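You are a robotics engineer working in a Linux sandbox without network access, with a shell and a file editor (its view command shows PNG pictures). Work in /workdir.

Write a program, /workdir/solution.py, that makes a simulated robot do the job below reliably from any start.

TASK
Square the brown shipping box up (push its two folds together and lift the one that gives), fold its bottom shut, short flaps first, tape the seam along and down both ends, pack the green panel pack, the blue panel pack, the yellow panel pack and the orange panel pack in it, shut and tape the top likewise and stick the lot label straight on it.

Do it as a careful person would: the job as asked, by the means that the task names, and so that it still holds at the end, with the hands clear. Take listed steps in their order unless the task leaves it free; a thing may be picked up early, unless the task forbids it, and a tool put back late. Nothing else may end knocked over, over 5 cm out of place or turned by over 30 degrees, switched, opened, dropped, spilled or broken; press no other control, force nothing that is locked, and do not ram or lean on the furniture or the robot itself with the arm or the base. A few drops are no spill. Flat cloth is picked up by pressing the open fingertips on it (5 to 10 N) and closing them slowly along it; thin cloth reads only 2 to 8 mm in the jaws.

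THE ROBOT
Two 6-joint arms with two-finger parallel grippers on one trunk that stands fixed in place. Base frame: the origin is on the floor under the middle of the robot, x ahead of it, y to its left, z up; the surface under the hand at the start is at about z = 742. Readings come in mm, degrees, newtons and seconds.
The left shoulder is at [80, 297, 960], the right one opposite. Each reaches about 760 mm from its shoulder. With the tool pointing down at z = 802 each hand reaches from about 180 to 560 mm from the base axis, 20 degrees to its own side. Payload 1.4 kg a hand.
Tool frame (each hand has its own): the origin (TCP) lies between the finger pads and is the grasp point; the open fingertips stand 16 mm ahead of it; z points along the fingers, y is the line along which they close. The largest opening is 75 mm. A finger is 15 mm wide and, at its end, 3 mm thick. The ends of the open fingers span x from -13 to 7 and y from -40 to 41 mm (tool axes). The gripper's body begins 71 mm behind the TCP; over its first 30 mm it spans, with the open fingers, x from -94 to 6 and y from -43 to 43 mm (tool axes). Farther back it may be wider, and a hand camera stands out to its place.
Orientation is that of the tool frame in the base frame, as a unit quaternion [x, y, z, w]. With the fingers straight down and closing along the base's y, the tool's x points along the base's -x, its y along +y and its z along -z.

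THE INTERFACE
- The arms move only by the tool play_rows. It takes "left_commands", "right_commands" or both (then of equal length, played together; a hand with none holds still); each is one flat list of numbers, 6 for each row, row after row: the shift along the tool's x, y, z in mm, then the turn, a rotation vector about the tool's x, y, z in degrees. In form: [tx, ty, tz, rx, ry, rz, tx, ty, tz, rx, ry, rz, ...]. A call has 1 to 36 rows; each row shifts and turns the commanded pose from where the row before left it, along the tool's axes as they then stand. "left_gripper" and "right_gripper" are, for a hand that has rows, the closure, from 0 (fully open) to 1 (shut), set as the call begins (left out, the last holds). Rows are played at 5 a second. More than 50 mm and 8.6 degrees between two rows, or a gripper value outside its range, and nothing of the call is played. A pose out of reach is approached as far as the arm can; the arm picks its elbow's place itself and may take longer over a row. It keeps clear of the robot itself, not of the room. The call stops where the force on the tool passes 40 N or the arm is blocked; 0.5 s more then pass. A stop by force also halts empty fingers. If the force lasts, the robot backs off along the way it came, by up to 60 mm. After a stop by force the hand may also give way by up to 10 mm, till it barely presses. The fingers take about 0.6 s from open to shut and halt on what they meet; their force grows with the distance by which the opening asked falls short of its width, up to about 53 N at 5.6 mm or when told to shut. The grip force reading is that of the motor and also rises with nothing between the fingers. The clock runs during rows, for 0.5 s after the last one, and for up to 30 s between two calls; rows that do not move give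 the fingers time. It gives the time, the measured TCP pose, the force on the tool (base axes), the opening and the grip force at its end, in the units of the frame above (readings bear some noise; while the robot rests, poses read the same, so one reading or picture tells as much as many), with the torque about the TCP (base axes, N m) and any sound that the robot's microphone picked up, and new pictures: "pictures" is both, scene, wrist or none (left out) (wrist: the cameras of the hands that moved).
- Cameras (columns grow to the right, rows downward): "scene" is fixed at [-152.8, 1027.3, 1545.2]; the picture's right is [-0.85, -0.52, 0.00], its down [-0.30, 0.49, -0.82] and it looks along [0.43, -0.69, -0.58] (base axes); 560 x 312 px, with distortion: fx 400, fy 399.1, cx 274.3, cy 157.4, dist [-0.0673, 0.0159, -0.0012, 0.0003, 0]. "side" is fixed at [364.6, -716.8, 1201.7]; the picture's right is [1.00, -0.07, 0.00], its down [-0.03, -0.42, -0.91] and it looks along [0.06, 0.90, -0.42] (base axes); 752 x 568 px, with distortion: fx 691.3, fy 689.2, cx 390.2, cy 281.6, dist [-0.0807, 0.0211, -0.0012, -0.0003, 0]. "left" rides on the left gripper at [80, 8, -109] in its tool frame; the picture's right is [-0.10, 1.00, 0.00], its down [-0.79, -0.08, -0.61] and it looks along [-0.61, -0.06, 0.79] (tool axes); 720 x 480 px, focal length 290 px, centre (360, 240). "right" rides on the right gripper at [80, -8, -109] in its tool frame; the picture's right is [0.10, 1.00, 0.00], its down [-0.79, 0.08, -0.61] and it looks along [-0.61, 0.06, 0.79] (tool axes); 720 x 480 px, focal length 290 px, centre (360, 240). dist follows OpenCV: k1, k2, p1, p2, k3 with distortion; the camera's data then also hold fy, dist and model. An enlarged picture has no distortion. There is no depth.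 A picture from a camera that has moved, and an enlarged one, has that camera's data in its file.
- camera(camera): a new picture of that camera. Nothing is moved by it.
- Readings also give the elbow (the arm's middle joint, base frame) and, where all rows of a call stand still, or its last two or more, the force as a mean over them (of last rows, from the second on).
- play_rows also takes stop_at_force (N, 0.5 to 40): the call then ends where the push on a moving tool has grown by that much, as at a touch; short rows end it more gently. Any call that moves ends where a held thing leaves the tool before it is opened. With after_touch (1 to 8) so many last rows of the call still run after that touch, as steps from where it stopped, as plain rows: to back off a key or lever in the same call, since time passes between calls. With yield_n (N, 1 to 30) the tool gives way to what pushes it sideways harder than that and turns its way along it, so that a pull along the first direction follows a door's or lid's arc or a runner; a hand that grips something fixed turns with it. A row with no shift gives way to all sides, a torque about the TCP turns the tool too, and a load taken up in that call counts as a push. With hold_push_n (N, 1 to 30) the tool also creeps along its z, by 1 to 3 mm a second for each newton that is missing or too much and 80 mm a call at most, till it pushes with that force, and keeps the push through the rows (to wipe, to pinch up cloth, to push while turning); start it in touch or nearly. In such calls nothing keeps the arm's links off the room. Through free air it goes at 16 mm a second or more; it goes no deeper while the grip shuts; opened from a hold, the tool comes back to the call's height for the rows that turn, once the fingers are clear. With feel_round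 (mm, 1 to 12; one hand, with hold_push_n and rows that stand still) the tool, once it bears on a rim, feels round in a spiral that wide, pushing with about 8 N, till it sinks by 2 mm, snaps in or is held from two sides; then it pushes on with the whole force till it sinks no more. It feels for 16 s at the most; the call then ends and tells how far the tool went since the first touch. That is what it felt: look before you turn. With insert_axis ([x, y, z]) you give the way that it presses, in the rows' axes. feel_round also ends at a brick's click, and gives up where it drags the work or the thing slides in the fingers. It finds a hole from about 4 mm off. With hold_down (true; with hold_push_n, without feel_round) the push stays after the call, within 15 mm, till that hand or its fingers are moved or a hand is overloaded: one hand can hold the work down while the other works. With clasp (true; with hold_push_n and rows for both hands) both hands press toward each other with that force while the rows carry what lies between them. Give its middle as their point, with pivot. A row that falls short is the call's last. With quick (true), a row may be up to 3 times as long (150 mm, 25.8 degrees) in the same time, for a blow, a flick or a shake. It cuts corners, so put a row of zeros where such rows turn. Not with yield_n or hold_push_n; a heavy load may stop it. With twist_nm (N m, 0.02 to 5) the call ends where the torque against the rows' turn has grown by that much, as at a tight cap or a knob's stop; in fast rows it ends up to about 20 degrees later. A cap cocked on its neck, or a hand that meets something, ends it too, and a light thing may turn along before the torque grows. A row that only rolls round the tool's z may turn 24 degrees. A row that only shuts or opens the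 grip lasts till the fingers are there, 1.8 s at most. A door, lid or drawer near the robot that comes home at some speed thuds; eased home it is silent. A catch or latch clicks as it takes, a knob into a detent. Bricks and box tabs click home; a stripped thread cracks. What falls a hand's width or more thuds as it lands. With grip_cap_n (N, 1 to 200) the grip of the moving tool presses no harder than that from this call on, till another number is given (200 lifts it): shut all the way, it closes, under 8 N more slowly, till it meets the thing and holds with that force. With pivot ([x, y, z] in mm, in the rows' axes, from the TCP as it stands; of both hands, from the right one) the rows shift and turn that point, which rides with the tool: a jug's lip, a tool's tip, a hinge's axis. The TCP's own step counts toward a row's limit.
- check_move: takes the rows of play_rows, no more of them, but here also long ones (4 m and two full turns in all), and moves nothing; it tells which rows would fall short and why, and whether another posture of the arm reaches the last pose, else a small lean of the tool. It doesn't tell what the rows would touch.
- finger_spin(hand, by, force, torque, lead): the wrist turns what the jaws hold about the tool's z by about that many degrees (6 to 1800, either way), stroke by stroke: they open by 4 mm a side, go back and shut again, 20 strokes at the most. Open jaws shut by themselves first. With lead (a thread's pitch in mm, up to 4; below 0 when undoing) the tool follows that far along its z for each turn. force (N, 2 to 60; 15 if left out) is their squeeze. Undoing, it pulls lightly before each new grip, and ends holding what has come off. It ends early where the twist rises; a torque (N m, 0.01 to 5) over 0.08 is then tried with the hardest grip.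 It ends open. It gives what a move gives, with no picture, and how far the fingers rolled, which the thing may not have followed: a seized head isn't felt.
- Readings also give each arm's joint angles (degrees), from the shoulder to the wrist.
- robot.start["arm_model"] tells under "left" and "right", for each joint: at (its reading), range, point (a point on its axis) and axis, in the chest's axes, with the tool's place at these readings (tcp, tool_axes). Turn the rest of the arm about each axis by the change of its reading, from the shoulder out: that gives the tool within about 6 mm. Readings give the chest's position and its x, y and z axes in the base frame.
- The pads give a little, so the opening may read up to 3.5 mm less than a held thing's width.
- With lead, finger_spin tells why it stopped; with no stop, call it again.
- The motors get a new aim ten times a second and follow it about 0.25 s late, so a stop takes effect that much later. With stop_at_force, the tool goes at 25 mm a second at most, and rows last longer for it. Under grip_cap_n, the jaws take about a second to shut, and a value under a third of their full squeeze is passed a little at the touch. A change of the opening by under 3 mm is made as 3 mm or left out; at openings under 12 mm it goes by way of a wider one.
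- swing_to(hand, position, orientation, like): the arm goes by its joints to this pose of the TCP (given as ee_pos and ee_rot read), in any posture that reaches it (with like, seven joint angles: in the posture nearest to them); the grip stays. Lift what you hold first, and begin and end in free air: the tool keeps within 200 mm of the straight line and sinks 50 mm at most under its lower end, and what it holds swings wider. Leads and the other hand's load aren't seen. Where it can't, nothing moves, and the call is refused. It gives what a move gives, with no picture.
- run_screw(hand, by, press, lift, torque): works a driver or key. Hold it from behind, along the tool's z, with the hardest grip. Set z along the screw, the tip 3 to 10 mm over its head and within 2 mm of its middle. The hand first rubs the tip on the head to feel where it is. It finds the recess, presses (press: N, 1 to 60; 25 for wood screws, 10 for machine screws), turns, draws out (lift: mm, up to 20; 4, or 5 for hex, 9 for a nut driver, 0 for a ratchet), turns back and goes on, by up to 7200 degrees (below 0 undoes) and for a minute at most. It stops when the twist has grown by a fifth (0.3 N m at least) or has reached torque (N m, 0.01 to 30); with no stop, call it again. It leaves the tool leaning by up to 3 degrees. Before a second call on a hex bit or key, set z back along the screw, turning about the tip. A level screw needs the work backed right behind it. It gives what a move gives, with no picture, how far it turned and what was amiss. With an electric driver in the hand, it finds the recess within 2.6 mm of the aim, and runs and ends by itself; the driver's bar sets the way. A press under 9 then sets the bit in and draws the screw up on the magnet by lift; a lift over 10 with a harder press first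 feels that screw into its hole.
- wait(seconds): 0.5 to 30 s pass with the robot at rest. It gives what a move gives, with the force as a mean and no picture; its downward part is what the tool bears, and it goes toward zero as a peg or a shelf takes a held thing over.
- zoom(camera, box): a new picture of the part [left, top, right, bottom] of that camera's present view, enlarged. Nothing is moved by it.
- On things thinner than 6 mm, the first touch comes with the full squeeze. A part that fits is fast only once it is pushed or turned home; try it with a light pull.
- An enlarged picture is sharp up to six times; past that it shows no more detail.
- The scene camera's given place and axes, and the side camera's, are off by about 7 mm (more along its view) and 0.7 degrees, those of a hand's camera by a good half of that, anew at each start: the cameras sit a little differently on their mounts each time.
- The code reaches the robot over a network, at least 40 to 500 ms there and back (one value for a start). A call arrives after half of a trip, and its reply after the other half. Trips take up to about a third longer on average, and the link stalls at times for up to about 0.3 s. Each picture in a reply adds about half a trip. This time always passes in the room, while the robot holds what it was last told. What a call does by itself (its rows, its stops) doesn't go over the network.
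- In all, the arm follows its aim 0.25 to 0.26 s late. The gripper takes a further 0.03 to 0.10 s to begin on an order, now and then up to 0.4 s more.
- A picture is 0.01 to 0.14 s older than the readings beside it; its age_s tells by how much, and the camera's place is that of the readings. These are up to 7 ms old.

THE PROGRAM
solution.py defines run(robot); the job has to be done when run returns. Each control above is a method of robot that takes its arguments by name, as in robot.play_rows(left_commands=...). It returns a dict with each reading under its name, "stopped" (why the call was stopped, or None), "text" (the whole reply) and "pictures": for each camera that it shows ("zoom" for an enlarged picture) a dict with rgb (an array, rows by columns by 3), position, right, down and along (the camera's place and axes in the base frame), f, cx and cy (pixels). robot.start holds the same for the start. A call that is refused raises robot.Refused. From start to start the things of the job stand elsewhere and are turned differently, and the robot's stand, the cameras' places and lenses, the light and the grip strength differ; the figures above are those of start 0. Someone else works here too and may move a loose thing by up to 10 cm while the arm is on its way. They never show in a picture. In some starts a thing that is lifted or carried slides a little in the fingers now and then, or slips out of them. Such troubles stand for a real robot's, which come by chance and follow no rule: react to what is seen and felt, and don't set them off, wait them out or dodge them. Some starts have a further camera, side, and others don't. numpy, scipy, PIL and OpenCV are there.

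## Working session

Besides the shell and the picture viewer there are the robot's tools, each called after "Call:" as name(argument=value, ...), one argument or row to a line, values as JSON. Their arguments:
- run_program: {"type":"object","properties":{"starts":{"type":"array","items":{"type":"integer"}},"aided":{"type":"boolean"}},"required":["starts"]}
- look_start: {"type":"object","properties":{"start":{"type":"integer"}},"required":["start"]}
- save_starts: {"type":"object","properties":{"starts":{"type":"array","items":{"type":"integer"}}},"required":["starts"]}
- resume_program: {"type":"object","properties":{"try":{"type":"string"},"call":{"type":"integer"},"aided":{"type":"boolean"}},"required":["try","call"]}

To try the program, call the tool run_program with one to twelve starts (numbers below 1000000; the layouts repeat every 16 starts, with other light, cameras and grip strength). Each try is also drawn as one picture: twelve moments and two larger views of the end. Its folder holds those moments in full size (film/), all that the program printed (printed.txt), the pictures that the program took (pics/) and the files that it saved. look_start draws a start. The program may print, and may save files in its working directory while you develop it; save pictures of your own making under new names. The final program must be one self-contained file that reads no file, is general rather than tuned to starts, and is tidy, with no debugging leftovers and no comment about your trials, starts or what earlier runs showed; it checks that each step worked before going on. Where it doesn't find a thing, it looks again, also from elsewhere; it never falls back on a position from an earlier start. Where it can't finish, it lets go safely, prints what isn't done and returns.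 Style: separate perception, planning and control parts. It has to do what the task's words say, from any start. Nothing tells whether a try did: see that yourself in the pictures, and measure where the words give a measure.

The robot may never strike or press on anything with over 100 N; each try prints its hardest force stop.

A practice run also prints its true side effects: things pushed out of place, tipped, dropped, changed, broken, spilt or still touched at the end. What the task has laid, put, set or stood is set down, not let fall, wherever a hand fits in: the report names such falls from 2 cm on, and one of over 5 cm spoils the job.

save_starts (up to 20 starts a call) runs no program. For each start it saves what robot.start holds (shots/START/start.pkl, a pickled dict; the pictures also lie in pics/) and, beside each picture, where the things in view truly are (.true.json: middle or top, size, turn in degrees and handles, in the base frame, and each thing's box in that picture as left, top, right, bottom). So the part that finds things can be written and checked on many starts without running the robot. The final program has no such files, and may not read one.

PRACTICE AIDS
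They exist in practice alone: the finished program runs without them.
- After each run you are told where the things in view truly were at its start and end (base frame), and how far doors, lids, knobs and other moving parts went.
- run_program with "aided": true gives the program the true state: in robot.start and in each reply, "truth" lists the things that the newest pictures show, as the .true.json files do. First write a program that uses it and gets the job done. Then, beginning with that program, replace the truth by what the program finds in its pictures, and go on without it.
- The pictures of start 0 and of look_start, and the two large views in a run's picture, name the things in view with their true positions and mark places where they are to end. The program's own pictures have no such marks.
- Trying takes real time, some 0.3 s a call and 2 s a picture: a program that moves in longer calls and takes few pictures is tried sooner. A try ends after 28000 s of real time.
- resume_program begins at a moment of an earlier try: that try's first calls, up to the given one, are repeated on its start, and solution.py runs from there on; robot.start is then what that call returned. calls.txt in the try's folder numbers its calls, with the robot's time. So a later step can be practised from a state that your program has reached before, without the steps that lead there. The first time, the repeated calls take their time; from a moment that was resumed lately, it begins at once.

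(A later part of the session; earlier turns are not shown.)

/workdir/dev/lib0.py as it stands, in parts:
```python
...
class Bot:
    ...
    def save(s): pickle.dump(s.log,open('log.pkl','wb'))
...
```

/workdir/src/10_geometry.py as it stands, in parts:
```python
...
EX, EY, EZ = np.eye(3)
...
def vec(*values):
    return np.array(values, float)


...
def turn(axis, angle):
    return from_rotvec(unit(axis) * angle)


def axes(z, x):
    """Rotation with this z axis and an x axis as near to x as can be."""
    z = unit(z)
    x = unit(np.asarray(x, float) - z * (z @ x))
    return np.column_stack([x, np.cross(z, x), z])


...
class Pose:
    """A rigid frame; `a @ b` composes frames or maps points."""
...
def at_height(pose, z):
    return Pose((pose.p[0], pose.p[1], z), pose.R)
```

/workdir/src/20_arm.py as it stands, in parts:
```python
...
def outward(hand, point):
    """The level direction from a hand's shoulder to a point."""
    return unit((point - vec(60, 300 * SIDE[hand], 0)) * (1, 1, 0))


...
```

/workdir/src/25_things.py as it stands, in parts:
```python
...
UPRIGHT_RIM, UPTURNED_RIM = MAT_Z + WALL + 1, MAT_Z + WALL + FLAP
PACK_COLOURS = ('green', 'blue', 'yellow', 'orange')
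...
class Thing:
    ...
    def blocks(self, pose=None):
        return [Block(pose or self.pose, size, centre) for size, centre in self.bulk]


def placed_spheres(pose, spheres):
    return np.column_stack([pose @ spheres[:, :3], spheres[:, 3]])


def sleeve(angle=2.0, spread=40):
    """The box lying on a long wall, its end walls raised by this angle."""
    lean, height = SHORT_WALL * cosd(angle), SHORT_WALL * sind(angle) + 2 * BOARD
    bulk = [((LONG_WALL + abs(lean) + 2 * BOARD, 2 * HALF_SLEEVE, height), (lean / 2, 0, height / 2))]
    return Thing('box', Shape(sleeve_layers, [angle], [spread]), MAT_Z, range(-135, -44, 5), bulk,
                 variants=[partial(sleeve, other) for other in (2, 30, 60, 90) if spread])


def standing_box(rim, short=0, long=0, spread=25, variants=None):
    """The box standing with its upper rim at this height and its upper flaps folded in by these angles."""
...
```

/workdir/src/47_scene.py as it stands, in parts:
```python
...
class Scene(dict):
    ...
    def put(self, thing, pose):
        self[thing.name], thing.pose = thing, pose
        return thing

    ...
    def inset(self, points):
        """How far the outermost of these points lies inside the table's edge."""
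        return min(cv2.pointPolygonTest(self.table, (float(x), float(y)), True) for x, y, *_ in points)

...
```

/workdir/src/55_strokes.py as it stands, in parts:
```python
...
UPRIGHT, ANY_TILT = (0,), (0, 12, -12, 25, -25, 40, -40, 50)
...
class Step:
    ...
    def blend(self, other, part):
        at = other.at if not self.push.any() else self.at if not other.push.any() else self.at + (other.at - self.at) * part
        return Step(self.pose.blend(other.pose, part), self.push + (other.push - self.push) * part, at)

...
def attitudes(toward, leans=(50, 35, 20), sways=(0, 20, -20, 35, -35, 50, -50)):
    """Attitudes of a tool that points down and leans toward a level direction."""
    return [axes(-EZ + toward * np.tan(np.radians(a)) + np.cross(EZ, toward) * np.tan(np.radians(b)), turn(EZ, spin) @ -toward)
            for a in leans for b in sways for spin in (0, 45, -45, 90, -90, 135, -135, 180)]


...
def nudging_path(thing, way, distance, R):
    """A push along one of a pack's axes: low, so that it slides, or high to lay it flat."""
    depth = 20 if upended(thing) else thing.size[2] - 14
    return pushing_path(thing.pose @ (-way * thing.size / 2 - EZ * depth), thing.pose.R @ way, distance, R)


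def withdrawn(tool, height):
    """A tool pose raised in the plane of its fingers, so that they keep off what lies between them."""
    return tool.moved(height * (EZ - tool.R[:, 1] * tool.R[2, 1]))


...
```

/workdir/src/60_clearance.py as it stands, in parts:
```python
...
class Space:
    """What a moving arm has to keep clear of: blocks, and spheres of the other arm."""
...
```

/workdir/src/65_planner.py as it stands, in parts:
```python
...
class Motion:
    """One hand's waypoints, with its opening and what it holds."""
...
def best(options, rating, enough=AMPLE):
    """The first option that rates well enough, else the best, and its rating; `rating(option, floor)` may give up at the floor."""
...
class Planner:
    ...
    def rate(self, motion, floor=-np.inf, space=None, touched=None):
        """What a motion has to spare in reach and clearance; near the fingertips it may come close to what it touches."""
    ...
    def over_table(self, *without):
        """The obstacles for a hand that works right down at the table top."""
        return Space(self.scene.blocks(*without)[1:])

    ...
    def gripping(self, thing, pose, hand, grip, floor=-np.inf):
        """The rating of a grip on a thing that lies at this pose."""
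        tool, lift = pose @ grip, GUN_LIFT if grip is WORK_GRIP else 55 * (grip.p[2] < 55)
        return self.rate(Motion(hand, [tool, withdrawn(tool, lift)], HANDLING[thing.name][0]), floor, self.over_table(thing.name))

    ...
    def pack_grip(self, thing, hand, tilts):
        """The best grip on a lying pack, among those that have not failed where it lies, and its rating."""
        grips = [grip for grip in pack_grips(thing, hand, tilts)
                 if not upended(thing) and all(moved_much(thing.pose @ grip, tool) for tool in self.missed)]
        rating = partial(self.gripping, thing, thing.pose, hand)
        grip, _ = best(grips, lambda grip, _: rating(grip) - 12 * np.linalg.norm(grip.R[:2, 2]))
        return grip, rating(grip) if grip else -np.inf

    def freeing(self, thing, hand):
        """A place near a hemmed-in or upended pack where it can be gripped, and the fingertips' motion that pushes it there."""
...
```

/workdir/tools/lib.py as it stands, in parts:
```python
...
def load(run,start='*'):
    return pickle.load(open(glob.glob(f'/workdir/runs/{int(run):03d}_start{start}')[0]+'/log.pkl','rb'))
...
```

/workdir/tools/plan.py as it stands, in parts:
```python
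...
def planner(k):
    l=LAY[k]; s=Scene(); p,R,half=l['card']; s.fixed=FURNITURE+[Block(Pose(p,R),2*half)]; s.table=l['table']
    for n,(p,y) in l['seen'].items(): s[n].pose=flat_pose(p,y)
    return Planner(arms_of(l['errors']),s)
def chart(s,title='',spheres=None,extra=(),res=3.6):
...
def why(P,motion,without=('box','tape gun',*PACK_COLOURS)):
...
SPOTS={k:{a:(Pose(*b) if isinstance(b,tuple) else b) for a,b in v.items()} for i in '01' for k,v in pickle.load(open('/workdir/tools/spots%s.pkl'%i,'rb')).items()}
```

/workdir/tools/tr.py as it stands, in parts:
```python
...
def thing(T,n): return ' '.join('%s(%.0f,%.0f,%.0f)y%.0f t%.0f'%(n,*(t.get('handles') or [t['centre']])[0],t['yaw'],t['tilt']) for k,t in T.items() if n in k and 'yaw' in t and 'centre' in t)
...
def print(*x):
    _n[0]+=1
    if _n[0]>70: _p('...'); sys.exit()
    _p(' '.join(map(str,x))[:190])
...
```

```bash
cd /workdir && python3 tools/tr.py 126 228 368 380 -a -h -t blue | cut -c1-260; python3 tools/tr.py 126 228 296 308 -a -h -t green | cut -c1-260; python3 tools/tr.py 126 244 332 344 -a -h -t blue | cut -c1-260; python3 tools/tr.py 126 243 320 330 -a -h -t blue | cut -c1-260
```

```text
368 756s move_pack>take_pack>take L  l[299,121,811] F[0,0,1] w71.5 blue(307,132,761)y107 t1
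369 757s take_pack>take>settle L  l[298,122,810] F[-1,0,0] w71.5 
370 758s take_pack>take>shift L  l[306,126,772] F[0,0,0] w71.5 
371 760s take_pack>take>settle L  l[306,125,772] F[1,0,0] w71.5 
372 763s take_pack>take>grip L  l[307,124,772] F[-1,0,1] w51.0 blue(306,132,761)y106 t2
373 764s take>check_load>look L  l[307,124,772] F[1,0,1] w51.0 
374 764s take_pack>take>check_load    
       load True [  4.    1.3 -11. ]
375 766s move_pack>take_pack>take L  l[299,126,790] F[1,-1,-2] w47.5 blue(300,133,763)y105 t2 stopped:stopped in row 3 (left hand): the held thing left the tool; the comman
       PRINT Trying again: a move was stopped in row 3 (left hand): the held thing left the tool.
376 768s recover LR  l[282,147,829] F[1,-1,-4] w47.5 r[245,-353,1021] F[0,0,0] w75.0 blue(282,153,803)y105 t1
       need look at the work 20.0
377 771s face>go>travel R  r[361,-50,996] F[2,2,1] w75.0 
378 772s pack>lies_in_box>look R  r[361,-50,996] F[0,0,0] w75.0 
379 772s pack>lies_in_box    
380 774s look_around>travel>resync    
296 649s take_pack>take>check_load    green(276,236,760)y158 t0
       load True [ 6.  -0.2 -5. ]
297 652s put_in>take_pack>take L  l[271,236,827] F[0,-1,-2] w45.3 green(274,238,815)y158 t0
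       need look at the work 20.0
298 653s face>go>travel R  r[322,-141,1018] F[1,0,1] w75.0 
299 654s see_box>watch_box>look R  r[322,-140,1018] F[0,0,0] w75.0 
300 654s put_in>see_box>watch_box    
       see box [375.2 -48.9 843.5] -96.0 [-0.2  1.1 -3.4  0.  -0.5] share 0.95 doubt 1.42
301 656s way_in>check_load>look L  l[271,236,827] F[0,0,-1] w45.3 
302 656s put_in>way_in>check_load    
       load True [ 5.9 -0.2 -5.2] | need reach into the box 20.0
303 659s put_in>go>travel R  r[243,-356,1019] F[0,0,0] w75.0 
304 661s put_in>go>travel L  l[270,236,914] F[2,-1,0] w29.2 green(277,239,760)y161 t0 stopped:stopped in row 5 (left hand): the held thing left the tool; the comman
       PRINT Trying again: a move was stopped in row 5 (left hand): the held thing left the tool.
305 663s recover LR  l[268,237,962] F[0,1,-2] w0.0 r[244,-352,1018] F[0,0,-1] w75.0 
       need look at the work 20.0
306 666s face>go>travel R  r[363,-49,994] F[-3,-2,-2] w75.0 
307 667s pack>lies_in_box>look R  r[363,-49,994] F[-2,-1,-1] w75.0 
308 667s pack>lies_in_box    
332 664s take_pack>take>shift L  l[307,125,772] F[1,0,2] w72.2 blue(307,132,761)y107 t1
333 665s take_pack>take>settle L  l[307,126,771] F[1,-1,-1] w72.2 
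334 666s take_pack>take>settle L  l[307,128,771] F[0,-1,-1] w72.2 
335 669s take_pack>take>grip L  l[307,128,773] F[0,0,-1] w50.5 blue(307,132,762)y106 t2
336 670s take>check_load>look L  l[307,128,773] F[-1,1,0] w50.5 
337 670s take_pack>take>check_load    
       load True [  5.9   1.3 -10.6]
338 672s move_pack>take_pack>take L  l[295,124,823] F[3,0,-3] w47.8 blue(296,129,804)y106 t5
       need put the blue panel pack aside 20.0
339 674s set_down>go>travel L  l[316,193,825] F[2,-2,-1] w48.0 blue(321,198,760)y111 t0
340 676s set_down>check_load>look L  l[316,192,826] F[1,0,-1] w16.0  stopped:stopped in row 1 (left hand): the held thing left the tool; the comman
       PRINT Trying again: a move was stopped in row 1 (left hand): the held thing left the tool.
341 678s recover LR  l[301,208,868] F[0,0,0] w0.0 r[242,-358,1021] F[0,0,-1] w75.0 
       need look at the work 20.0
342 682s face>go>travel R  r[340,-19,993] F[-2,-3,-1] w75.0 
343 682s pack>lies_in_box>look R  r[340,-18,993] F[-1,0,0] w75.0 
344 682s pack>lies_in_box    
320 824s take_pack>take>settle L  l[220,232,798] F[0,0,1] w58.3 blue(208,236,760)y-90 t0
321 826s take_pack>take>shift L  l[209,234,767] F[0,1,1] w58.3 
322 827s take_pack>take>settle L  l[208,232,765] F[0,1,5] w58.3 
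323 829s take_pack>take>grip L  l[208,232,765] F[-1,1,3] w55.2 
324 830s take>check_load>look L  l[208,232,765] F[1,0,4] w55.2 
325 830s take_pack>take>check_load    
       load True [ -2.5  -3.  -10.8]
326 833s move_pack>take_pack>take L  l[218,233,792] F[-1,0,-2] w48.0 blue(214,234,767)y-87 t7 stopped:stopped in row 5 (left hand): the held thing left the tool; the comman
       PRINT Trying again: a move was stopped in row 5 (left hand): the held thing left the tool.
327 836s recover LR  l[229,227,837] F[-1,1,-2] w48.0 r[242,-360,1021] F[0,0,0] w75.0 blue(225,230,812)y-87 t7
       need look at the work 20.0
328 840s face>go>travel R  r[351,-25,998] F[2,2,0] w75.0 blue(225,229,812)y-87 t7
329 841s pack>lies_in_box>look R  r[352,-26,998] F[1,1,0] w75.0 
330 841s pack>lies_in_box    
```

```bash
cd /workdir && python3 tools/tr.py 126 247 416 426 -a -h -t green | cut -c1-260; python3 tools/tr.py 126 247 457 478 -a -h -t green | cut -c1-200; cat tools/lib.py
```

```text
416 787s move_pack>take_pack>take L  l[403,240,805] F[0,0,0] w57.0 green(420,243,760)y87 t0
417 788s take_pack>take>settle L  l[405,241,806] F[-3,0,1] w57.0 
418 789s take_pack>take>shift L  l[417,241,774] F[1,0,0] w57.0 
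419 791s take_pack>take>settle L  l[418,239,775] F[1,0,-1] w57.0 
420 792s take_pack>take>settle L  l[418,241,774] F[0,-1,1] w57.0 
421 794s take_pack>take>grip L  l[418,241,774] F[0,-1,1] w54.3 green(421,243,760)y87 t1
422 794s take>check_load>look L  l[418,241,774] F[-1,0,2] w54.3 
423 794s take_pack>take>check_load    
       load True [-2.8  3.  -9.1]
424 796s move_pack>take_pack>take L  l[411,240,796] F[0,0,-1] w41.4 green(422,243,760)y87 t0 stopped:stopped in row 3 (left hand): the held thing left the tool; the comman
       PRINT Trying again: a move was stopped in row 3 (left hand): the held thing left the tool.
425 798s recover LR  l[396,243,840] F[1,0,-1] w11.4 r[200,-140,1014] F[-1,0,-1] w74.5 green(424,243,760)y86 t0
       need look at the work 20.0
426 800s face>go>travel R  r[367,-11,998] F[1,1,1] w74.5 
457 837s move_pack>take_pack>take L  l[414,248,815] F[-1,1,3] w64.6 green(424,243,760)y86 t0
458 838s take_pack>take>settle L  l[415,248,813] F[-3,0,5] w64.6 
459 839s take_pack>take>settle L  l[416,249,813] F[-6,1,10] w64.2 
460 840s take_pack>take>shift L  l[421,256,801] F[-17,1,27] w63.8 
461 845s take_pack>take>grip L  l[453,254,811] F[-10,2,24] w0.0 
462 847s take_pack>take>grip L  l[425,257,803] F[-15,3,26] w57.0 
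463 848s move_pack>take_pack>take L  l[410,252,844] F[0,0,-1] w57.8 
464 849s take_pack>take>look L  l[409,251,843] F[1,0,0] w57.8 
465 849s move_pack>take_pack>take    
       see green [422.3 242.7 780.2] 86.0 [] share 1.0 doubt 1.45 | PRINT Trying again: the grip on the green panel pack missed.
466 851s recover LR  l[400,253,889] F[1,-1,-1] w57.8 r[203,-141,1016] F[0,-1,-1] w74.5 
       need grip the green panel pack -3.29
467 858s take>go>travel L  l[396,240,842] F[0,1,0] w57.8 
468 858s take_pack>take>look L  l[395,240,841] F[0,0,1] w57.8 
469 858s move_pack>take_pack>take    
       see green [422.9 243.4 780.2] 86.2 [] share 1.0 doubt 1.53
470 861s move_pack>take_pack>take L  l[406,240,806] F[0,0,0] w57.8 
471 862s take_pack>take>settle L  l[408,240,807] F[-1,0,1] w57.8 
472 863s take_pack>take>shift L  l[421,239,774] F[-1,0,0] w57.8 
473 865s take_pack>take>grip L  l[422,239,775] F[0,0,2] w54.3 green(425,243,760)y86 t1
474 866s take>check_load>look L  l[422,239,775] F[-1,0,2] w54.3 
475 866s take_pack>take>check_load    
       load True [-3.8  3.2 -8.3]
476 868s move_pack>take_pack>take L  l[411,239,805] F[1,0,-1] w29.6 green(426,243,760)y86 t0 stopped:stopped in row 4 (left hand): the held thing left the tool; the comman
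       PRINT Trying again: a move was stopped in row 4 (left hand): the held thing left the tool.
477 870s recover LR  l[397,242,850] F[-1,0,-2] w0.0 r[205,-139,1017] F[1,-1,0] w74.5 
       need look at the work 20.0
478 872s face>go>travel R  r[369,-11,997] F[-2,-1,-1] w74.5 
# offline helpers: exec the src modules, load logs, build Views
import glob,pickle,sys,os,json,time
for _f in sorted(glob.glob('/workdir/src/*.py')): exec(compile(open(_f).read(),_f,'exec'))
np.set_printoptions(precision=1, suppress=True, linewidth=200)
from PIL import Image
def load(run,start='*'):
    return pickle.load(open(glob.glob(f'/workdir/runs/{int(run):03d}_start{start}')[0]+'/log.pkl','rb'))
def arms_of(errors):
    arms={h:Arm(h) for h in HANDS}
    for h in HANDS: arms[h].errors=np.array(errors[h],float)
    return arms
def views_of(log,arms=None):
    """{call: View} for hand pictures and their zooms"""
    arms=arms or arms_of(log[-1]['errors']); out={}; last=None
    for k,e in enumerate(log):
        if 'left_joint angles' in e: last=e
        elif last is None: last=e['read']
        for c,p in (e.get('pictures') or {}).items():
            h=c if c in HANDS else None
            if c=='zoom':
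                h=[h for h in HANDS if np.linalg.norm(np.array(p['position'])-last[h+'_ee_pos'])<150]; h=h[0] if h else None
            if h: out[(e.get('n',k),c)]=View(p,arms[h],np.array(last[h+'_joint angles'])[[0,1,3,4,5,6]],last[h+'_width'])
    for a in arms.values():
        g=[v.rgb[400:450,200:500].mean((0,1)) for (n,c),v in out.items() if v.arm is a and c!='zoom']
        if g: a.grey=np.mean(g,0)
    return out
def ortho(view,frame,xr,yr,res=.5):
    xs=np.arange(*xr,res); ys=np.arange(yr[1],yr[0],-res); X,Y=np.meshgrid(xs,ys)
    px,d=view.project(frame@np.stack([X,Y,0*X],-1)); px[d<5]=-10
    return cv2.remap(view.rgb,px.astype(np.float32),None,cv2.INTER_LINEAR)
def grid(img,xr,yr,res=.5,step=20):
    img=img.copy()
    for x in range(int(np.ceil(xr[0]/step))*step,int(xr[1]),step):
        c=int((x-xr[0])/res); img[::3,c]=(0,255,255); cv2.putText(img,str(x),(c+1,10),0,.33,(255,255,0))
    for y in range(int(np.ceil(yr[0]/step))*step,int(yr[1]),step):
        r=int((yr[1]-y)/res)-1; img[r,::3]=(0,255,255); cv2.putText(img,str(y),(0,r-1),0,.33,(255,255,0))
    return img
def sheet(imgs,cols,out='/workdir/view/m.png',w=None):
    if w: imgs=[cv2.resize(i,(w,int(i.shape[0]*w/i.shape[1])),interpolation=cv2.INTER_AREA) for i in imgs]
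    imgs=[np.dstack([i]*3) if i.ndim==2 else i for i in imgs]
    H=max(i.shape[0] for i in imgs); W=max(i.shape[1] for i in imgs); rows=-(-len(imgs)//cols)
    M=np.zeros((H*rows,W*cols,3),np.uint8)
    for k,i in enumerate(imgs): M[H*(k//cols):H*(k//cols)+i.shape[0],W*(k%cols):W*(k%cols)+i.shape[1]]=i
    Image.fromarray(M).save(out)
def triangulate(pairs):
    A=np.zeros((3,3)); b=np.zeros(3)
    for v,px in pairs:
        d=v.rays(px); P=np.eye(3)-np.outer(d,d); A+=P; b+=P@v.pose.p
    p=np.linalg.solve(A,b); return p,[round(float(np.linalg.norm(v.project(p)[0]-px)),1) for v,px in pairs]
def draw(view,shape,s,img=None,col=(255,0,255)):
    img=view.rgb.copy() if img is None else img
    for parts in shape.layers(*s.joints).values():
        for p in parts:
            px,d=view.project(s.pose@p)
            if d.min()>10: cv2.polylines(img,[cv2.convexHull(np.round(px*8).astype(np.int32))],True,col,1,cv2.LINE_AA,3)
    return img
MC=dict(table=(0,70,40),neutral=(110,110,110),green=(0,255,0),card=(200,160,110),red=(255,0,0),orange=(255,128,0),yellow=(255,255,0),blue=(0,80,255),white=(255,255,255))
def classes(v):
    im=np.zeros_like(v.rgb)
    for k,c in MC.items(): im[v.masks[k]>0]=c
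    im[v.clear==0]//=3; return im
import io,zlib
class Spy: pass
def thaw(b,reading=None):
    class U(pickle.Unpickler):
        def persistent_load(s,n): return reading if n=='<reading>' else None if n[0]=='<' else globals()[n]
    return U(io.BytesIO(zlib.decompress(b))).load()
def entry(log,n): return [e for e in log if e['n']==n][0] if n>=0 else log[n]
def job_at(log,n): e=entry(log,n); return thaw(e['job'],e)
def pics(log,lo=0,hi=9999,arms=None):
    """new-style log -> list of Views (with .n, .truth)"""
    arms=arms or job_at(log,-1).rig.arms; out=[]
    for e in log:
        for v in e['views'] if lo<=e['n']<=hi else ():
            out.append(View(dict(v['picture'],rgb=cv2.imdecode(v['picture']['rgb'],1)),arms[v['hand']],v['q'],v['opening'],v['torques'],v['screens'].astype(float))); out[-1].n=e['n']; out[-1].truth=e['truth']
    return out
def tagged(v,img=None):
    img=(v.rgb if img is None else img).copy(); cv2.putText(img,'%d %s'%(v.n,v.arm.hand[0]),(5,470),0,1,(255,255,0),2); return img
Shape.covers=()
Shape.tolerance=3
Thing.rest='flat'
```

```bash
cd /workdir; cat tools/freeing.py; grep -n "ANY_TILT\|UPRIGHT =" src/*.py; grep -n "def pack" -A14 src/25_things.py
```

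```text
exec(open('tools/plan.py').read())
for k,state,c,p,R in pickle.load(open('tools/displaced.pkl','rb')):
    P=planner(k); s=P.scene; S=SPOTS[k]
    form,pose=dict(flat=(sleeve(),s['box'].pose),tube=(sleeve(88),S['goal']@Pose(EX*S['shift'])),standing=(standing_box(UPRIGHT_RIM),at_height(S['spot'],UPRIGHT_RIM)))[state]
    s.put(form,pose); s[c].pose=Pose(p,R); hand='left' if p[1]>S['spot'].p[1] else 'right'
    sc=P.pack_grip(s[c],hand,ANY_TILT)[1]
    if sc>-8: continue
    t=time.time()
    try:
        goal,m=P.freeing(s[c],hand); s[c].pose=goal; print(k,state,c,round(sc),'->',goal.p-p,round(P.pack_grip(s[c],hand,ANY_TILT)[1]),round(P.rate(m,space=P.over_table(c))),'%.1fs'%(time.time()-t))
    except Setback as e: print(k,state,c,round(sc),e)
src/55_strokes.py:12:UPRIGHT, ANY_TILT = (0,), (0, 12, -12, 25, -25, 40, -40, 50)
src/65_planner.py:299:            grips = pack_grips(thing, hand, ANY_TILT) if score > floor else ()
src/90_job.py:74:        if self.plan.pack_grip(self.scene[colour], hand, ANY_TILT)[1] < -8:
src/90_job.py:76:        self.take_pack(hand, colour, ANY_TILT)
100:def pack(colour, size=PACK_SIZES[0]):
101-    """A pack about the middle of its top; the green one stands out from the table by its label, or else by its lighter top."""
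102-    length, width, height = size
103-    body, label = [cuboid(size, (0, 0, -height / 2))], [cuboid((73, 19, 0))]
104-    if size == PACK_SIZES[0]:
105-        layers = {'label on green': label} if colour == 'green' else {colour: body, 'neutral': label}
106-    else:
107-        layers = {colour: [cuboid((length, width, 0))] if colour == 'green' else body}
108-    centres = np.vstack([cuboid(vec(*size) - 22), cuboid((0, width - 22, height - 22))[:4]]) - EZ * height / 2
109-    return Thing(colour, Shape(layers), TABLE_Z + height, range(0, 180, 10), [(size, (0, 0, -height / 2))],
110-                 np.column_stack([centres, [14] * 12]), .8, (0, 0, -height / 2),
111-                 [partial(pack, colour, other) for other in PACK_SIZES if other != size])
112-
113-
114-def tape_gun(rest='flat'):
```

```bash
cd /workdir && ls -la runs/*/log.pkl | awk '{print $9}' | cut -d/ -f2 | tr '\n' ' '; cat tools/plan.py; cat build.py | head -80
```

```text
004_start0 005_start0 006_start0 009_start0 010_start0 011_start0 012_start0 013_start0 014_start0 015_start0 016_start0 017_start0 018_start0 019_start0 020_start0 021_start0 022_start16 022_start32 023_start16 023_start32 024_start9 025_start0 026_start0 027_start0 028_start0 029_start0 030_start0 031_start0 032_start0 033_start0 034_start0 035_start0 036_start0 037_start0 038_start0 039_start0 040_start0 041_start0 042_start0 043_start0 044_start0 045_start0 046_start0 047_start0 048_start0 049_start0 050_start0 051_start0 052_start0 053_start0 054_start0 055_start0 056_start0 057_start0 058_start0 059_start0 060_start17 060_start18 060_start19 060_start20 060_start21 060_start22 060_start23 060_start24 061_start25 061_start26 061_start27 061_start28 061_start29 061_start30 061_start31 061_start32 062_start31 062_start32 063_start32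 064_start32 065_start32 066_start32 067_start33 067_start35 067_start36 067_start37 067_start38 067_start39 067_start40 068_start41 068_start42 068_start43 069_start46 070_start57 070_start58 070_start59 070_start62 071_start62 074_start3 075_start84 076_start90 077_start90 078_start90 079_start84 080_start84 082_start84 085_start147 086_start147 088_start149 089_start151 091_start167 092_start167 093_start164 094_start167 095_start167 097_start167 098_start170 099_start165 100_start165 101_start165 102_start165 103_start165 104_start165 106_start165 108_start188 109_start188 112_start199 113_start193 122_start211 124_start228 125_start228 126_start227 126_start228 126_start236 126_start237 126_start238 126_start239 126_start243 126_start244 126_start245 126_start246 126_start247 126_start248 exec(open('/workdir/tools/lib.py').read())
LAY=pickle.load(open('/workdir/tools/layouts.pkl','rb'))
def planner(k):
    l=LAY[k]; s=Scene(); p,R,half=l['card']; s.fixed=FURNITURE+[Block(Pose(p,R),2*half)]; s.table=l['table']
    for n,(p,y) in l['seen'].items(): s[n].pose=flat_pose(p,y)
    return Planner(arms_of(l['errors']),s)
def chart(s,title='',spheres=None,extra=(),res=3.6):
    im=np.full((int(720/res),int(1440/res),3),255,np.uint8); px=lambda P:np.round(np.column_stack([640-np.asarray(P)[:,1],800-np.asarray(P)[:,0]])/res).astype(np.int32)
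    cv2.fillConvexPoly(im,px(s.table),(205,235,215))
    for x in range(100,800,100): im[px([(x,0)])[0,1],::4]=120
    for y in range(-700,601,100): im[::4,px([(0,y)])[0,0]]=120 if y else 0
    for x in spheres if spheres is not None else (): cv2.circle(im,tuple(px([x])[0].tolist()),int(x[3]/res),(255,150,255),1)
    c=s.fixed[2]; cv2.polylines(im,[px(c.pose@np.array([(-28,-235,-165),(-28,235,-165)]))],False,(0,0,0),2)
    for n,t in s.items():
        for b in t.blocks() if t.pose else (): cv2.fillConvexPoly(im,cv2.convexHull(px(b.corners())),{'box':MC['card'],'tape gun':(255,0,0),'lot label':(90,90,90),**MC}[n])
    for b in extra: cv2.polylines(im,[cv2.convexHull(px(b.corners()))],True,(0,0,255),1)
    cv2.putText(im,str(title),(3,15),0,.5,(0,0,0)); return im
def why(P,motion,without=('box','tape gun',*PACK_COLOURS)):
    r=P.rate(motion); worst=(r,'reach')
    obs={'table':P.scene.fixed[:1],'trunk':P.scene.fixed[1:2],'card':P.scene.fixed[2:3],**{n:t.blocks() for n,t in P.scene.items() if n not in without and t.pose}}
    for k,st in enumerate(motion.steps):
        sp=P.spheres(motion,st)
        for n,b in obs.items():
            g=Space(b).gaps(sp); i=g.argmin(); part='fing' if i<38 else 'body' if i<53 else 'cam' if i<59 else 'load' if i<len(sp)-17 else 'wrist' if i<len(sp)-13 else 'arm'
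            worst=min(worst,(g[i],'%s/%s@%d'%(n.split()[-1],part,k)))
    return worst
SPOTS={k:{a:(Pose(*b) if isinstance(b,tuple) else b) for a,b in v.items()} for i in '01' for k,v in pickle.load(open('/workdir/tools/spots%s.pkl'%i,'rb')).items()}
#!/usr/bin/env python3
# build.py final | [RUN_START:CALL | RUN_START@STEP ...] [first=N] [last=N] [extra files]
import sys,glob,pickle,os
src=''.join(open(f).read() for f in sorted(glob.glob('/workdir/src/*.py')))
out=os.environ.get('OUT','/workdir/solution.py')
if sys.argv[1:]!=['final']:
    opt=dict(first=None,last=99); R=None; extra=''
    for a in sys.argv[1:]:
        if '=' in a: opt[a.split('=')[0]]=int(a.split('=')[1])
        elif a.endswith('.py'): extra+=open(a).read()
        else:
            run,k=a.replace('@',':').split(':'); run,_,st=run.partition('_'); d=glob.glob(f'/workdir/runs/{int(run):03d}_start{st or "*"}')[0]
            log=pickle.load(open(d+'/log.pkl','rb'))
            e=[x for x in log if (any(s.startswith(f'STEP {k} ') for s in x['say']) or x is log[-1] if '@' in a else x['n']==int(k))][0]
            R=dict(n=e['n'],truth=e['truth'],job=e['job'],step=e['step'],read={k:v for k,v in e.items() if k.startswith(('left','right','time','stopped'))})
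            print('resume',os.path.basename(d),'call',e['n'],'step',e['step'])
    src+='\nimport pickle\nRESUME=pickle.loads(%r)\nFIRST,LAST=%r,%r\n'%(pickle.dumps(R),opt['first'],opt['last'])+open('/workdir/dev/harness.py').read()+extra
compile(src,'solution.py','exec'); open(out,'w').write(src)
```

```bash
cd /workdir && nproc && cat > /tmp/aside.py <<'EOF'
exec(open('tools/plan.py').read())
def grips_for(asides):
    def pack_grips(thing, hand, tilts):
        out = outward(hand, thing.pose.p) @ thing.pose.R
        slopes = []
        for aside in asides:
            for tilt in tilts:
                s = np.clip(out * np.tan(np.radians(tilt)), (-1.2, -aside, 0), (1.2, aside, 0))
                if aside<.1: s[0]=np.sign(out[0])*np.tan(np.radians(tilt))
                slopes.append(tuple(s))
        return [Pose((way * 4, -8 * slope[1], -4 - min(25 * abs(slope[1]), 5)), axes(slope - EZ, way * EX)) for slope in dict.fromkeys(slopes) for way in (1, -1)]
    return pack_grips
cases=[(k,st,c,None,None) for k in sorted(SPOTS) for st in ('flat','standing') for c in PACK_COLOURS]+pickle.load(open('tools/displaced.pkl','rb'))
cases.append((7,'standing','green',vec(420,243,780),turn(EZ,87)))
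print(len(cases))
for k,state,c,p,R in cases:
    P=planner(k); s=P.scene; S=SPOTS[k]
    form,pose=dict(flat=(sleeve(),s['box'].pose),tube=(sleeve(88),S['goal']@Pose(EX*S['shift'])),standing=(standing_box(UPRIGHT_RIM),at_height(S['spot'],UPRIGHT_RIM)))[state]
    s.put(form,pose)
    if p is not None: s[c].pose=Pose(p,R)
    hand='left' if s[c].pose.p[1]>S['spot'].p[1] else 'right'
    sc=[]
    for a in ((0,),(.06,),(.2,),(.4,)):
        pack_grips=grips_for(a); sc.append(round(max(-99,P.pack_grip(s[c],hand,ANY_TILT)[1])))
    if sc[0]>5: continue
    pack_grips=grips_for((0,.06)); t=time.time(); was=s[c].pose
    try:
        goal,m=P.freeing(s[c],hand); s[c].pose=goal; r=(goal.p-was.p,round(P.pack_grip(s[c],hand,ANY_TILT)[1]),round(P.rate(m,space=P.over_table(c))),'%.1fs'%(time.time()-t))
    except Setback as e: r=(e,)
    print(k,state,c,'own' if p is None else 'moved',was.p[:2],round(was.yaw),sc,*r,flush=True)
EOF
timeout 550 python3 /tmp/aside.py
```

```text
2
180
3 flat blue own [205.9 237.1] 90 [-16, -13, -3, 4] there is no room or reach to push the blue panel pack clear
3 standing green own [279.8 133.4] -1 [2, 2, 2, 2] [ 0.7 30.   0. ] 9 20 0.3s
3 standing blue own [205.9 237.1] 90 [-16, -13, -3, 4] there is no room or reach to push the blue panel pack clear
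7 standing blue own [549.8  85.2] 171 [-31, -29, -29, -29] [59.2 -9.7  0. ] 10 -8 0.9s
8 flat yellow own [ 270.4 -316.1] 0 [5, 5, 5, 5] [-30.    0.2   0. ] 16 14 0.7s
0 flat orange moved [ 445.7 -232.6] 11 [-11, -11, -11, -11] [127.7  24.4   0. ] 20 10 1.2s
0 tube blue moved [420.2 325.7] 27 [3, 1, -13, -13] [-26.6 -13.8   0. ] 14 13 0.4s
0 standing blue moved [425.1 328.4] 27 [1, -1, -15, -15] [-26.6 -13.8   0. ] 12 10 0.4s
1 flat orange moved [ 445.8 -279.6] 170 [-10, -10, -10, -10] [-59.   10.7   0. ] 8 20 0.6s
1 standing green moved [428.7 331.4] 62 [-8, -8, -8, -8] [-28.3 -52.9   0. ] 14 1 0.7s
2 tube yellow moved [ 357.  -229.2] 168 [-24, -19, -10, -6] there is no room or reach to push the yellow panel pack clear
2 tube orange moved [ 421.1 -264. ] 19 [-2, -3, -17, -23] [  9.8 -28.4   0. ] 7 -5 0.4s
2 tube orange moved [ 521.8 -279.3] 19 [-6, -6, -6, -6] [56.7 19.6  0. ] 20 6 0.7s
3 flat green moved [314.7 200. ] -1 [0, -5, -5, -5] [ -1.3 -60.    0. ] 15 11 0.6s
3 tube green moved [288.9 177. ] -1 [-4, -4, -4, -4] [ -0.7 -30.    0. ] 13 20 0.4s
3 standing green moved [235.   94.3] -1 [-13, -13, -13, -13] [ 1.3 60.   0. ] 4 13 0.7s
3 standing green moved [265.7  65.8] -1 [-16, -15, -15, -15] [ 2. 90.  0.] 11 17 0.6s
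4 flat orange moved [ 597.8 -413.6] 146 [2, -1, -1, -1] [17.  24.8  0. ] 20 3 0.3s
4 tube orange moved [ 609.2 -431.1] 146 [-6, -6, -9, -9] [ 24.8 -17.    0. ] 7 20 0.5s
4 standing orange moved [ 609.3 -422.8] 146 [-3, -5, -6, -6] [ 24.8 -17.    0. ] 7 20 0.5s
5 standing orange moved [ 603.  -310.3] -6 [-2, -3, -3, -3] [59.6 -6.5  0. ] 14 20 0.5s
6 tube blue moved [290.6 163.6] 157 [-17, -13, -12, -12] [11.8 27.6  0. ] 4 11 0.4s
6 tube blue moved [399.9 157.2] 157 [-7, -8, -8, -8] [-27.6  11.8   0. ] 4 -3 1.0s
7 tube blue moved [510.3  56.5] 171 [-11, -7, -2, 8] [128.3 -21.1   0. ] 0 20 1.0s
7 tube blue moved [456.8 112.7] 171 [0, -3, -3, -3] [ -4.9 -29.6   0. ] 6 1 0.2s
7 standing blue moved [519.4  10. ] 171 [-36, -36, -36, -36] there is no room or reach to push the blue panel pack clear
7 standing blue moved [558.4  21.9] 171 [-42, -38, -38, -38] [59.2 -9.7  0. ] 5 -2 0.7s
8 standing blue moved [453.  124.5] 87 [2, 2, -3, -5] [-59.9   3.5   0. ] 10 20 0.5s
9 flat green moved [312.1 354.3] 1 [-3, -3, -2, -2] [  0.3 -30.    0. ] 12 2 0.4s
9 tube blue moved [280.3 412.4] 69 [-7, -6, -5, -3] [-10.8 -28.    0. ] 17 12 0.4s
9 tube orange moved [ 563.6 -255. ] 138 [-5, -5, -5, -5] [-22.3  20.    0. ] 10 11 0.3s
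9 standing blue moved [284.3 440.4] 69 [-5, -5, -5, -5] [-21.5 -56.    0. ] 15 20 0.8s
9 standing orange moved [ 562.4 -177.5] 138 [-5, -5, -5, -5] [-20.  -22.3   0. ] 7 20 0.2s
10 standing blue moved [681.6 377.4] 0 [-23, -26, -26, -26] [  0.3 -90.    0. ] 20 -1 0.6s
11 tube green moved [587.  160.6] 159 [-4, -10, -10, -10] [ 56.  -21.6   0. ] 5 17 0.8s
11 standing yellow moved [ 503.4 -241.2] 27 [-8, -8, -8, -8] [53.7 26.8  0. ] 10 16 0.6s
13 standing blue moved [318.5 336.7] 40 [1, 1, 1, -2] [-19.4  22.9   0. ] 7 10 0.3s
14 tube green moved [504.2 416.1] -5 [1, 0, -2, -3] [ 2.7 29.9  0. ] 19 8 0.2s
14 tube yellow moved [ 481.3 -393.9] 151 [-7, -7, -7, -7] [-52.3  29.5   0. ] 18 11 0.3s
14 standing yellow moved [ 461.8 -386. ] 151 [-4, -4, -4, -4] [-26.1  14.7   0. ] 12 13 0.3s
15 flat blue moved [280.3 349.5] 12 [-4, -4, -4, -4] [ 19.4 -87.9   0. ] 7 19 0.8s
15 flat blue moved [324.  297.3] 12 [-5, -5, -5, -5] [  6.5 -29.3   0. ] 12 16 0.4s
15 tube green moved [264.7 129.9] 15 [-4, -4, -4, -4] [-7.8 29.   0. ] 4 10 0.5s
15 tube blue moved [310.7 299.5] 12 [-6, -6, -6, -6] [  6.5 -29.3   0. ] 6 15 0.4s
15 standing blue moved [313.  243.3] 12 [-6, -6, -6, -6] [58.6 12.9  0. ] 1 16 0.6s
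7 standing green moved [420. 243.] 87 [-7, -7, -5, -3] [ 3.1 59.9  0. ] 20 0 0.9s
```

```bash
cd /workdir && grep -n "FURNITURE" -B1 -A3 src/25_things.py src/47_scene.py src/60_clearance.py | head -40; grep -n "def attitudes" -A14 src/55_strokes.py; grep -n "def touch" -A12 src/55_strokes.py; cat > /tmp/l3.py <<'EOF'
exec(open('tools/plan.py').read())
P=planner(3); s=P.scene; S=SPOTS[3]
s.put(standing_box(UPRIGHT_RIM),at_height(S['spot'],UPRIGHT_RIM))
print(s.table)
t=s['blue']
for g in pack_grips(t,'left',ANY_TILT):
    tool=t.pose@g
    print(tool.R[:,2],tool.R[:,0],why(P,Motion('left',[tool,withdrawn(tool,55)],58),('blue',)), round(P.gripping(t,t.pose,'left',g)))
for way in (EY,-EY,EX,-EX):
  for d in (30,60,130):
    goal=t.pose@Pose(way*d)
    r=[(why(P,Motion('left',nudging_path(t,way,d,R)),('blue',)),round(P.rate(Motion('left',nudging_path(t,way,d,R)),space=P.over_table('blue'),touched=[Space(t.blocks(at)) for at in [t.pose] * 2 + [goal] * 3]))) for R in attitudes(goal.R@way,(5,30),(0,20,-20,35,-35))]
    print(goal.p,max(r,key=lambda x:x[1]), round(best(pack_grips(t,'left',(0,)),partial(P.gripping,t,goal,'left'))[1]), round(P.scene.inset(placed_spheres(t.pose.blend(goal,.3),t.spheres))))
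Image.fromarray(chart(s,res=1.5)).save('view/m.png')
EOF
python3 /tmp/l3.py
```

```text
src/47_scene.py-5-SURVEY_POSTURES = [[-15, -8, 103, 85, 90, -15], [-15, 10, 87, 70, 88, -10], [35, 16, 80, 82, 90, 22], [40, -6, 103, 84, 90, 40]]
src/47_scene.py:6:FURNITURE = [Block(Pose((500, 0, TABLE_Z - 100)), (1400, 2400, 200)), Block(Pose((0, 0, 826)), (338, 880, 82))]
src/47_scene.py-7-NOT_YET_SEEN = [Block(Pose((615, 0, 885), turn(EY, CARD_LEAN)), (12, 1460, 340)), Block(Pose((500, 0, 790)), (700, 1400, 100))]
src/47_scene.py-8-
src/47_scene.py-9-
--
src/47_scene.py-14-        super().__init__((thing.name, thing) for thing in (sleeve(spread=0), tape_gun(), lot_label(), *map(pack, PACK_COLOURS)))
src/47_scene.py:15:        self.fixed, self.table = FURNITURE + NOT_YET_SEEN, None
src/47_scene.py-16-
src/47_scene.py-17-    def put(self, thing, pose):
src/47_scene.py-18-        self[thing.name], thing.pose = thing, pose
63:def attitudes(toward, leans=(50, 35, 20), sways=(0, 20, -20, 35, -35, 50, -50)):
64-    """Attitudes of a tool that points down and leans toward a level direction."""
65-    return [axes(-EZ + toward * np.tan(np.radians(a)) + np.cross(EZ, toward) * np.tan(np.radians(b)), turn(EZ, spin) @ -toward)
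66-            for a in leans for b in sways for spin in (0, 45, -45, 90, -90, 135, -135, 180)]
67-
68-
69-def dragging_path(flat, goal, hand, force=8):
70-    """One hand's part in drawing the flat box over the table, with a fingertip on top that is steep enough to take it along."""
71-    def at(part, force=0, away=0, drag=(0, 0, 0)):
72-        spot = flat.blend(goal, part) @ point
73-        return touch(spot, -EZ, lean(outward(hand, spot), 12, -outward(hand, spot)), force, away, drag)
74-    point = (-50, -25, 9) if hand == 'left' else (170, -25, 11)
75-    way = goal @ point - flat @ point
76-    drag = way / (np.linalg.norm(way) + 10) * force * .45
77-    return [at(0, 0, 40), at(0), at(0, force)] + [at(part, force, 0, drag) for part in (0, .5, 1)] + [at(1, force), at(1), at(1, 0, 40)]
57:def touch(point, normal, R, force=0, away=0, drag=(0, 0, 0)):
58-    """The shut fingertips pressing on a surface along its inward normal, or standing off from it."""
59-    lead = (cuboid((16, 5, 0)) @ (normal @ R)).max()
60-    return tip_step(Pose(), point - normal * (away + lead), R, TIP_MIDDLE, normal * force + drag)
61-
62-
63-def attitudes(toward, leans=(50, 35, 20), sways=(0, 20, -20, 35, -35, 50, -50)):
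64-    """Attitudes of a tool that points down and leans toward a level direction."""
65-    return [axes(-EZ + toward * np.tan(np.radians(a)) + np.cross(EZ, toward) * np.tan(np.radians(b)), turn(EZ, spin) @ -toward)
66-            for a in leans for b in sways for spin in (0, 45, -45, 90, -90, 135, -135, 180)]
67-
68-
69-def dragging_path(flat, goal, hand, force=8):
[[ 840.  396.]
 [ 836.  460.]
 [ 816.  464.]
 [ 768.  468.]
 [ 448.  492.]
 [ 312.  500.]
 [ 256.  500.]
 [ 248.  492.]
 [ 224.  444.]
 [ 204.  344.]
 [ 188.   88.]
 [ 148. -556.]
 [ 148. -564.]
 [ 168. -724.]
 [ 172. -732.]
 [ 176. -736.]
 [ 188. -744.]
 [ 268. -792.]
 [ 320. -796.]
 [ 448. -800.]
 [ 712. -808.]
 [ 720. -808.]
 [ 764. -804.]
 [ 768. -744.]
 [ 832.  252.]
 [ 840.  384.]]
[ 0.  0. -1.] [0. 1. 0.] (np.float64(-16.450506653679895), 'trunk/fing@0') -16
[ 0.  0. -1.] [-0. -1.  0.] (np.float64(-16.099695139639294), 'trunk/fing@0') -16
[ 0.2 -0.1 -1. ] [ 0.   1.  -0.1] (np.float64(-28.951341491918498), 'trunk/fing@0') -29
[ 0.2 -0.1 -1. ] [-0.  -1.   0.1] (np.float64(-31.941886371429177), 'reach') -32
[-0.2  0.1 -1. ] [0.  1.  0.1] (np.float64(-4.522433692880583), 'trunk/fing@0') -5
[-0.2  0.1 -1. ] [-0.  -1.  -0.1] (np.float64(-3.179269780761416), 'trunk/fing@0') -3
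[ 0.2 -0.2 -1. ] [ 0.   1.  -0.2] (np.float64(-30.46275587782216), 'trunk/fing@0') -30
[ 0.2 -0.2 -1. ] [-0.  -1.   0.2] (np.float64(-33.25628237462925), 'reach') -33
[-0.2  0.2 -1. ] [0.  1.  0.2] (np.float64(-5.785999984478849), 'trunk/fing@0') -6
[-0.2  0.2 -1. ] [-0.  -1.  -0.2] (np.float64(-2.881224105143076), 'trunk/fing@0') -3
[ 0.2 -0.3 -0.9] [ 0.1  1.  -0.3] (np.float64(-32.10092755335836), 'trunk/fing@0') -32
[ 0.2 -0.3 -0.9] [-0.1 -1.   0.3] (np.float64(-32.59103533426844), 'trunk/fing@1') -33
[-0.2  0.3 -0.9] [0.1 1.  0.3] (np.float64(-8.124530582303265), 'trunk/fing@0') -8
[-0.2  0.3 -0.9] [-0.1 -1.  -0.3] (np.float64(-3.08399616752223), 'trunk/fing@0') -3
[ 0.2 -0.4 -0.9] [ 0.1  0.9 -0.4] (np.float64(-33.778466328073705), 'reach') -34
[ 0.2 -0.4 -0.9] [-0.1 -0.9  0.4] (np.float64(-33.60149858101619), 'trunk/fing@1') -34
[ 0.4 -0.2 -0.9] [ 0.1  1.  -0.2] (np.float64(-42.079801998762946), 'trunk/fing@0') -42
[ 0.4 -0.2 -0.9] [-0.1 -1.   0.2] (np.float64(-61.772657752621086), 'reach') -62
[-0.4  0.2 -0.9] [0.1 1.  0.2] (np.float64(2.8475593330243214), 'trunk/fing@0') 3
[-0.4  0.2 -0.9] [-0.1 -1.  -0.2] (np.float64(3.5086305252367804), 'trunk/fing@0') 4
[ 0.4 -0.3 -0.9] [ 0.1  1.  -0.3] (np.float64(-53.90714830293041), 'reach') -54
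[ 0.4 -0.3 -0.9] [-0.1 -1.   0.3] (np.float64(-55.88983828218491), 'reach') -56
[-0.4  0.3 -0.9] [0.1 1.  0.3] (np.float64(-5.0279536281633455), 'green/fing@0') -5
[-0.4  0.3 -0.9] [-0.1 -1.  -0.3] (np.float64(3.5243412250337514), 'trunk/fing@0') 4
[ 0.3 -0.4 -0.9] [ 0.2  0.9 -0.4] (np.float64(-60.48081994971861), 'reach') -60
[ 0.3 -0.4 -0.9] [-0.2 -0.9  0.4] (np.float64(-46.56868604113606), 'trunk/fing@1') -47
[175.9 237.2 780. ] ((np.float64(11.334259531412727), 'table/fing@2'), 18) -46 -14
[145.9 237.3 780. ] ((np.float64(3.629117363061397), 'trunk/fing@4'), 4) -46 -23
[ 75.9 237.4 780. ] ((np.float64(-46.35675695487703), 'trunk/fing@4'), -46) -48 -44
[235.9 237.1 780. ] ((np.float64(-21.255930027058838), 'trunk/body@1'), -21) 14 4
[265.9 237.  780. ] ((np.float64(-21.255930027058838), 'trunk/body@1'), -21) 20 13
[335.9 236.8 780. ] ((np.float64(-21.255930027058838), 'trunk/body@1'), -21) -11 34
[206.  267.1 780. ] ((np.float64(9.72195465969817), 'reach'), 7) -16 -6
[206.  297.1 780. ] ((np.float64(9.72195465969817), 'reach'), 7) -16 -6
[206.2 367.1 780. ] ((np.float64(11.620020444545816), 'trunk/cam@3'), 7) -16 -8
[205.8 207.1 780. ] ((np.float64(10.92283015512794), 'table/fing@2'), 20) -16 -5
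[205.8 177.1 780. ] ((np.float64(10.865496737432522), 'table/fing@2'), 18) -16 -4
[205.6 107.1 780. ] ((np.float64(10.5463460404427), 'table/fing@3'), 11) -17 -3
```

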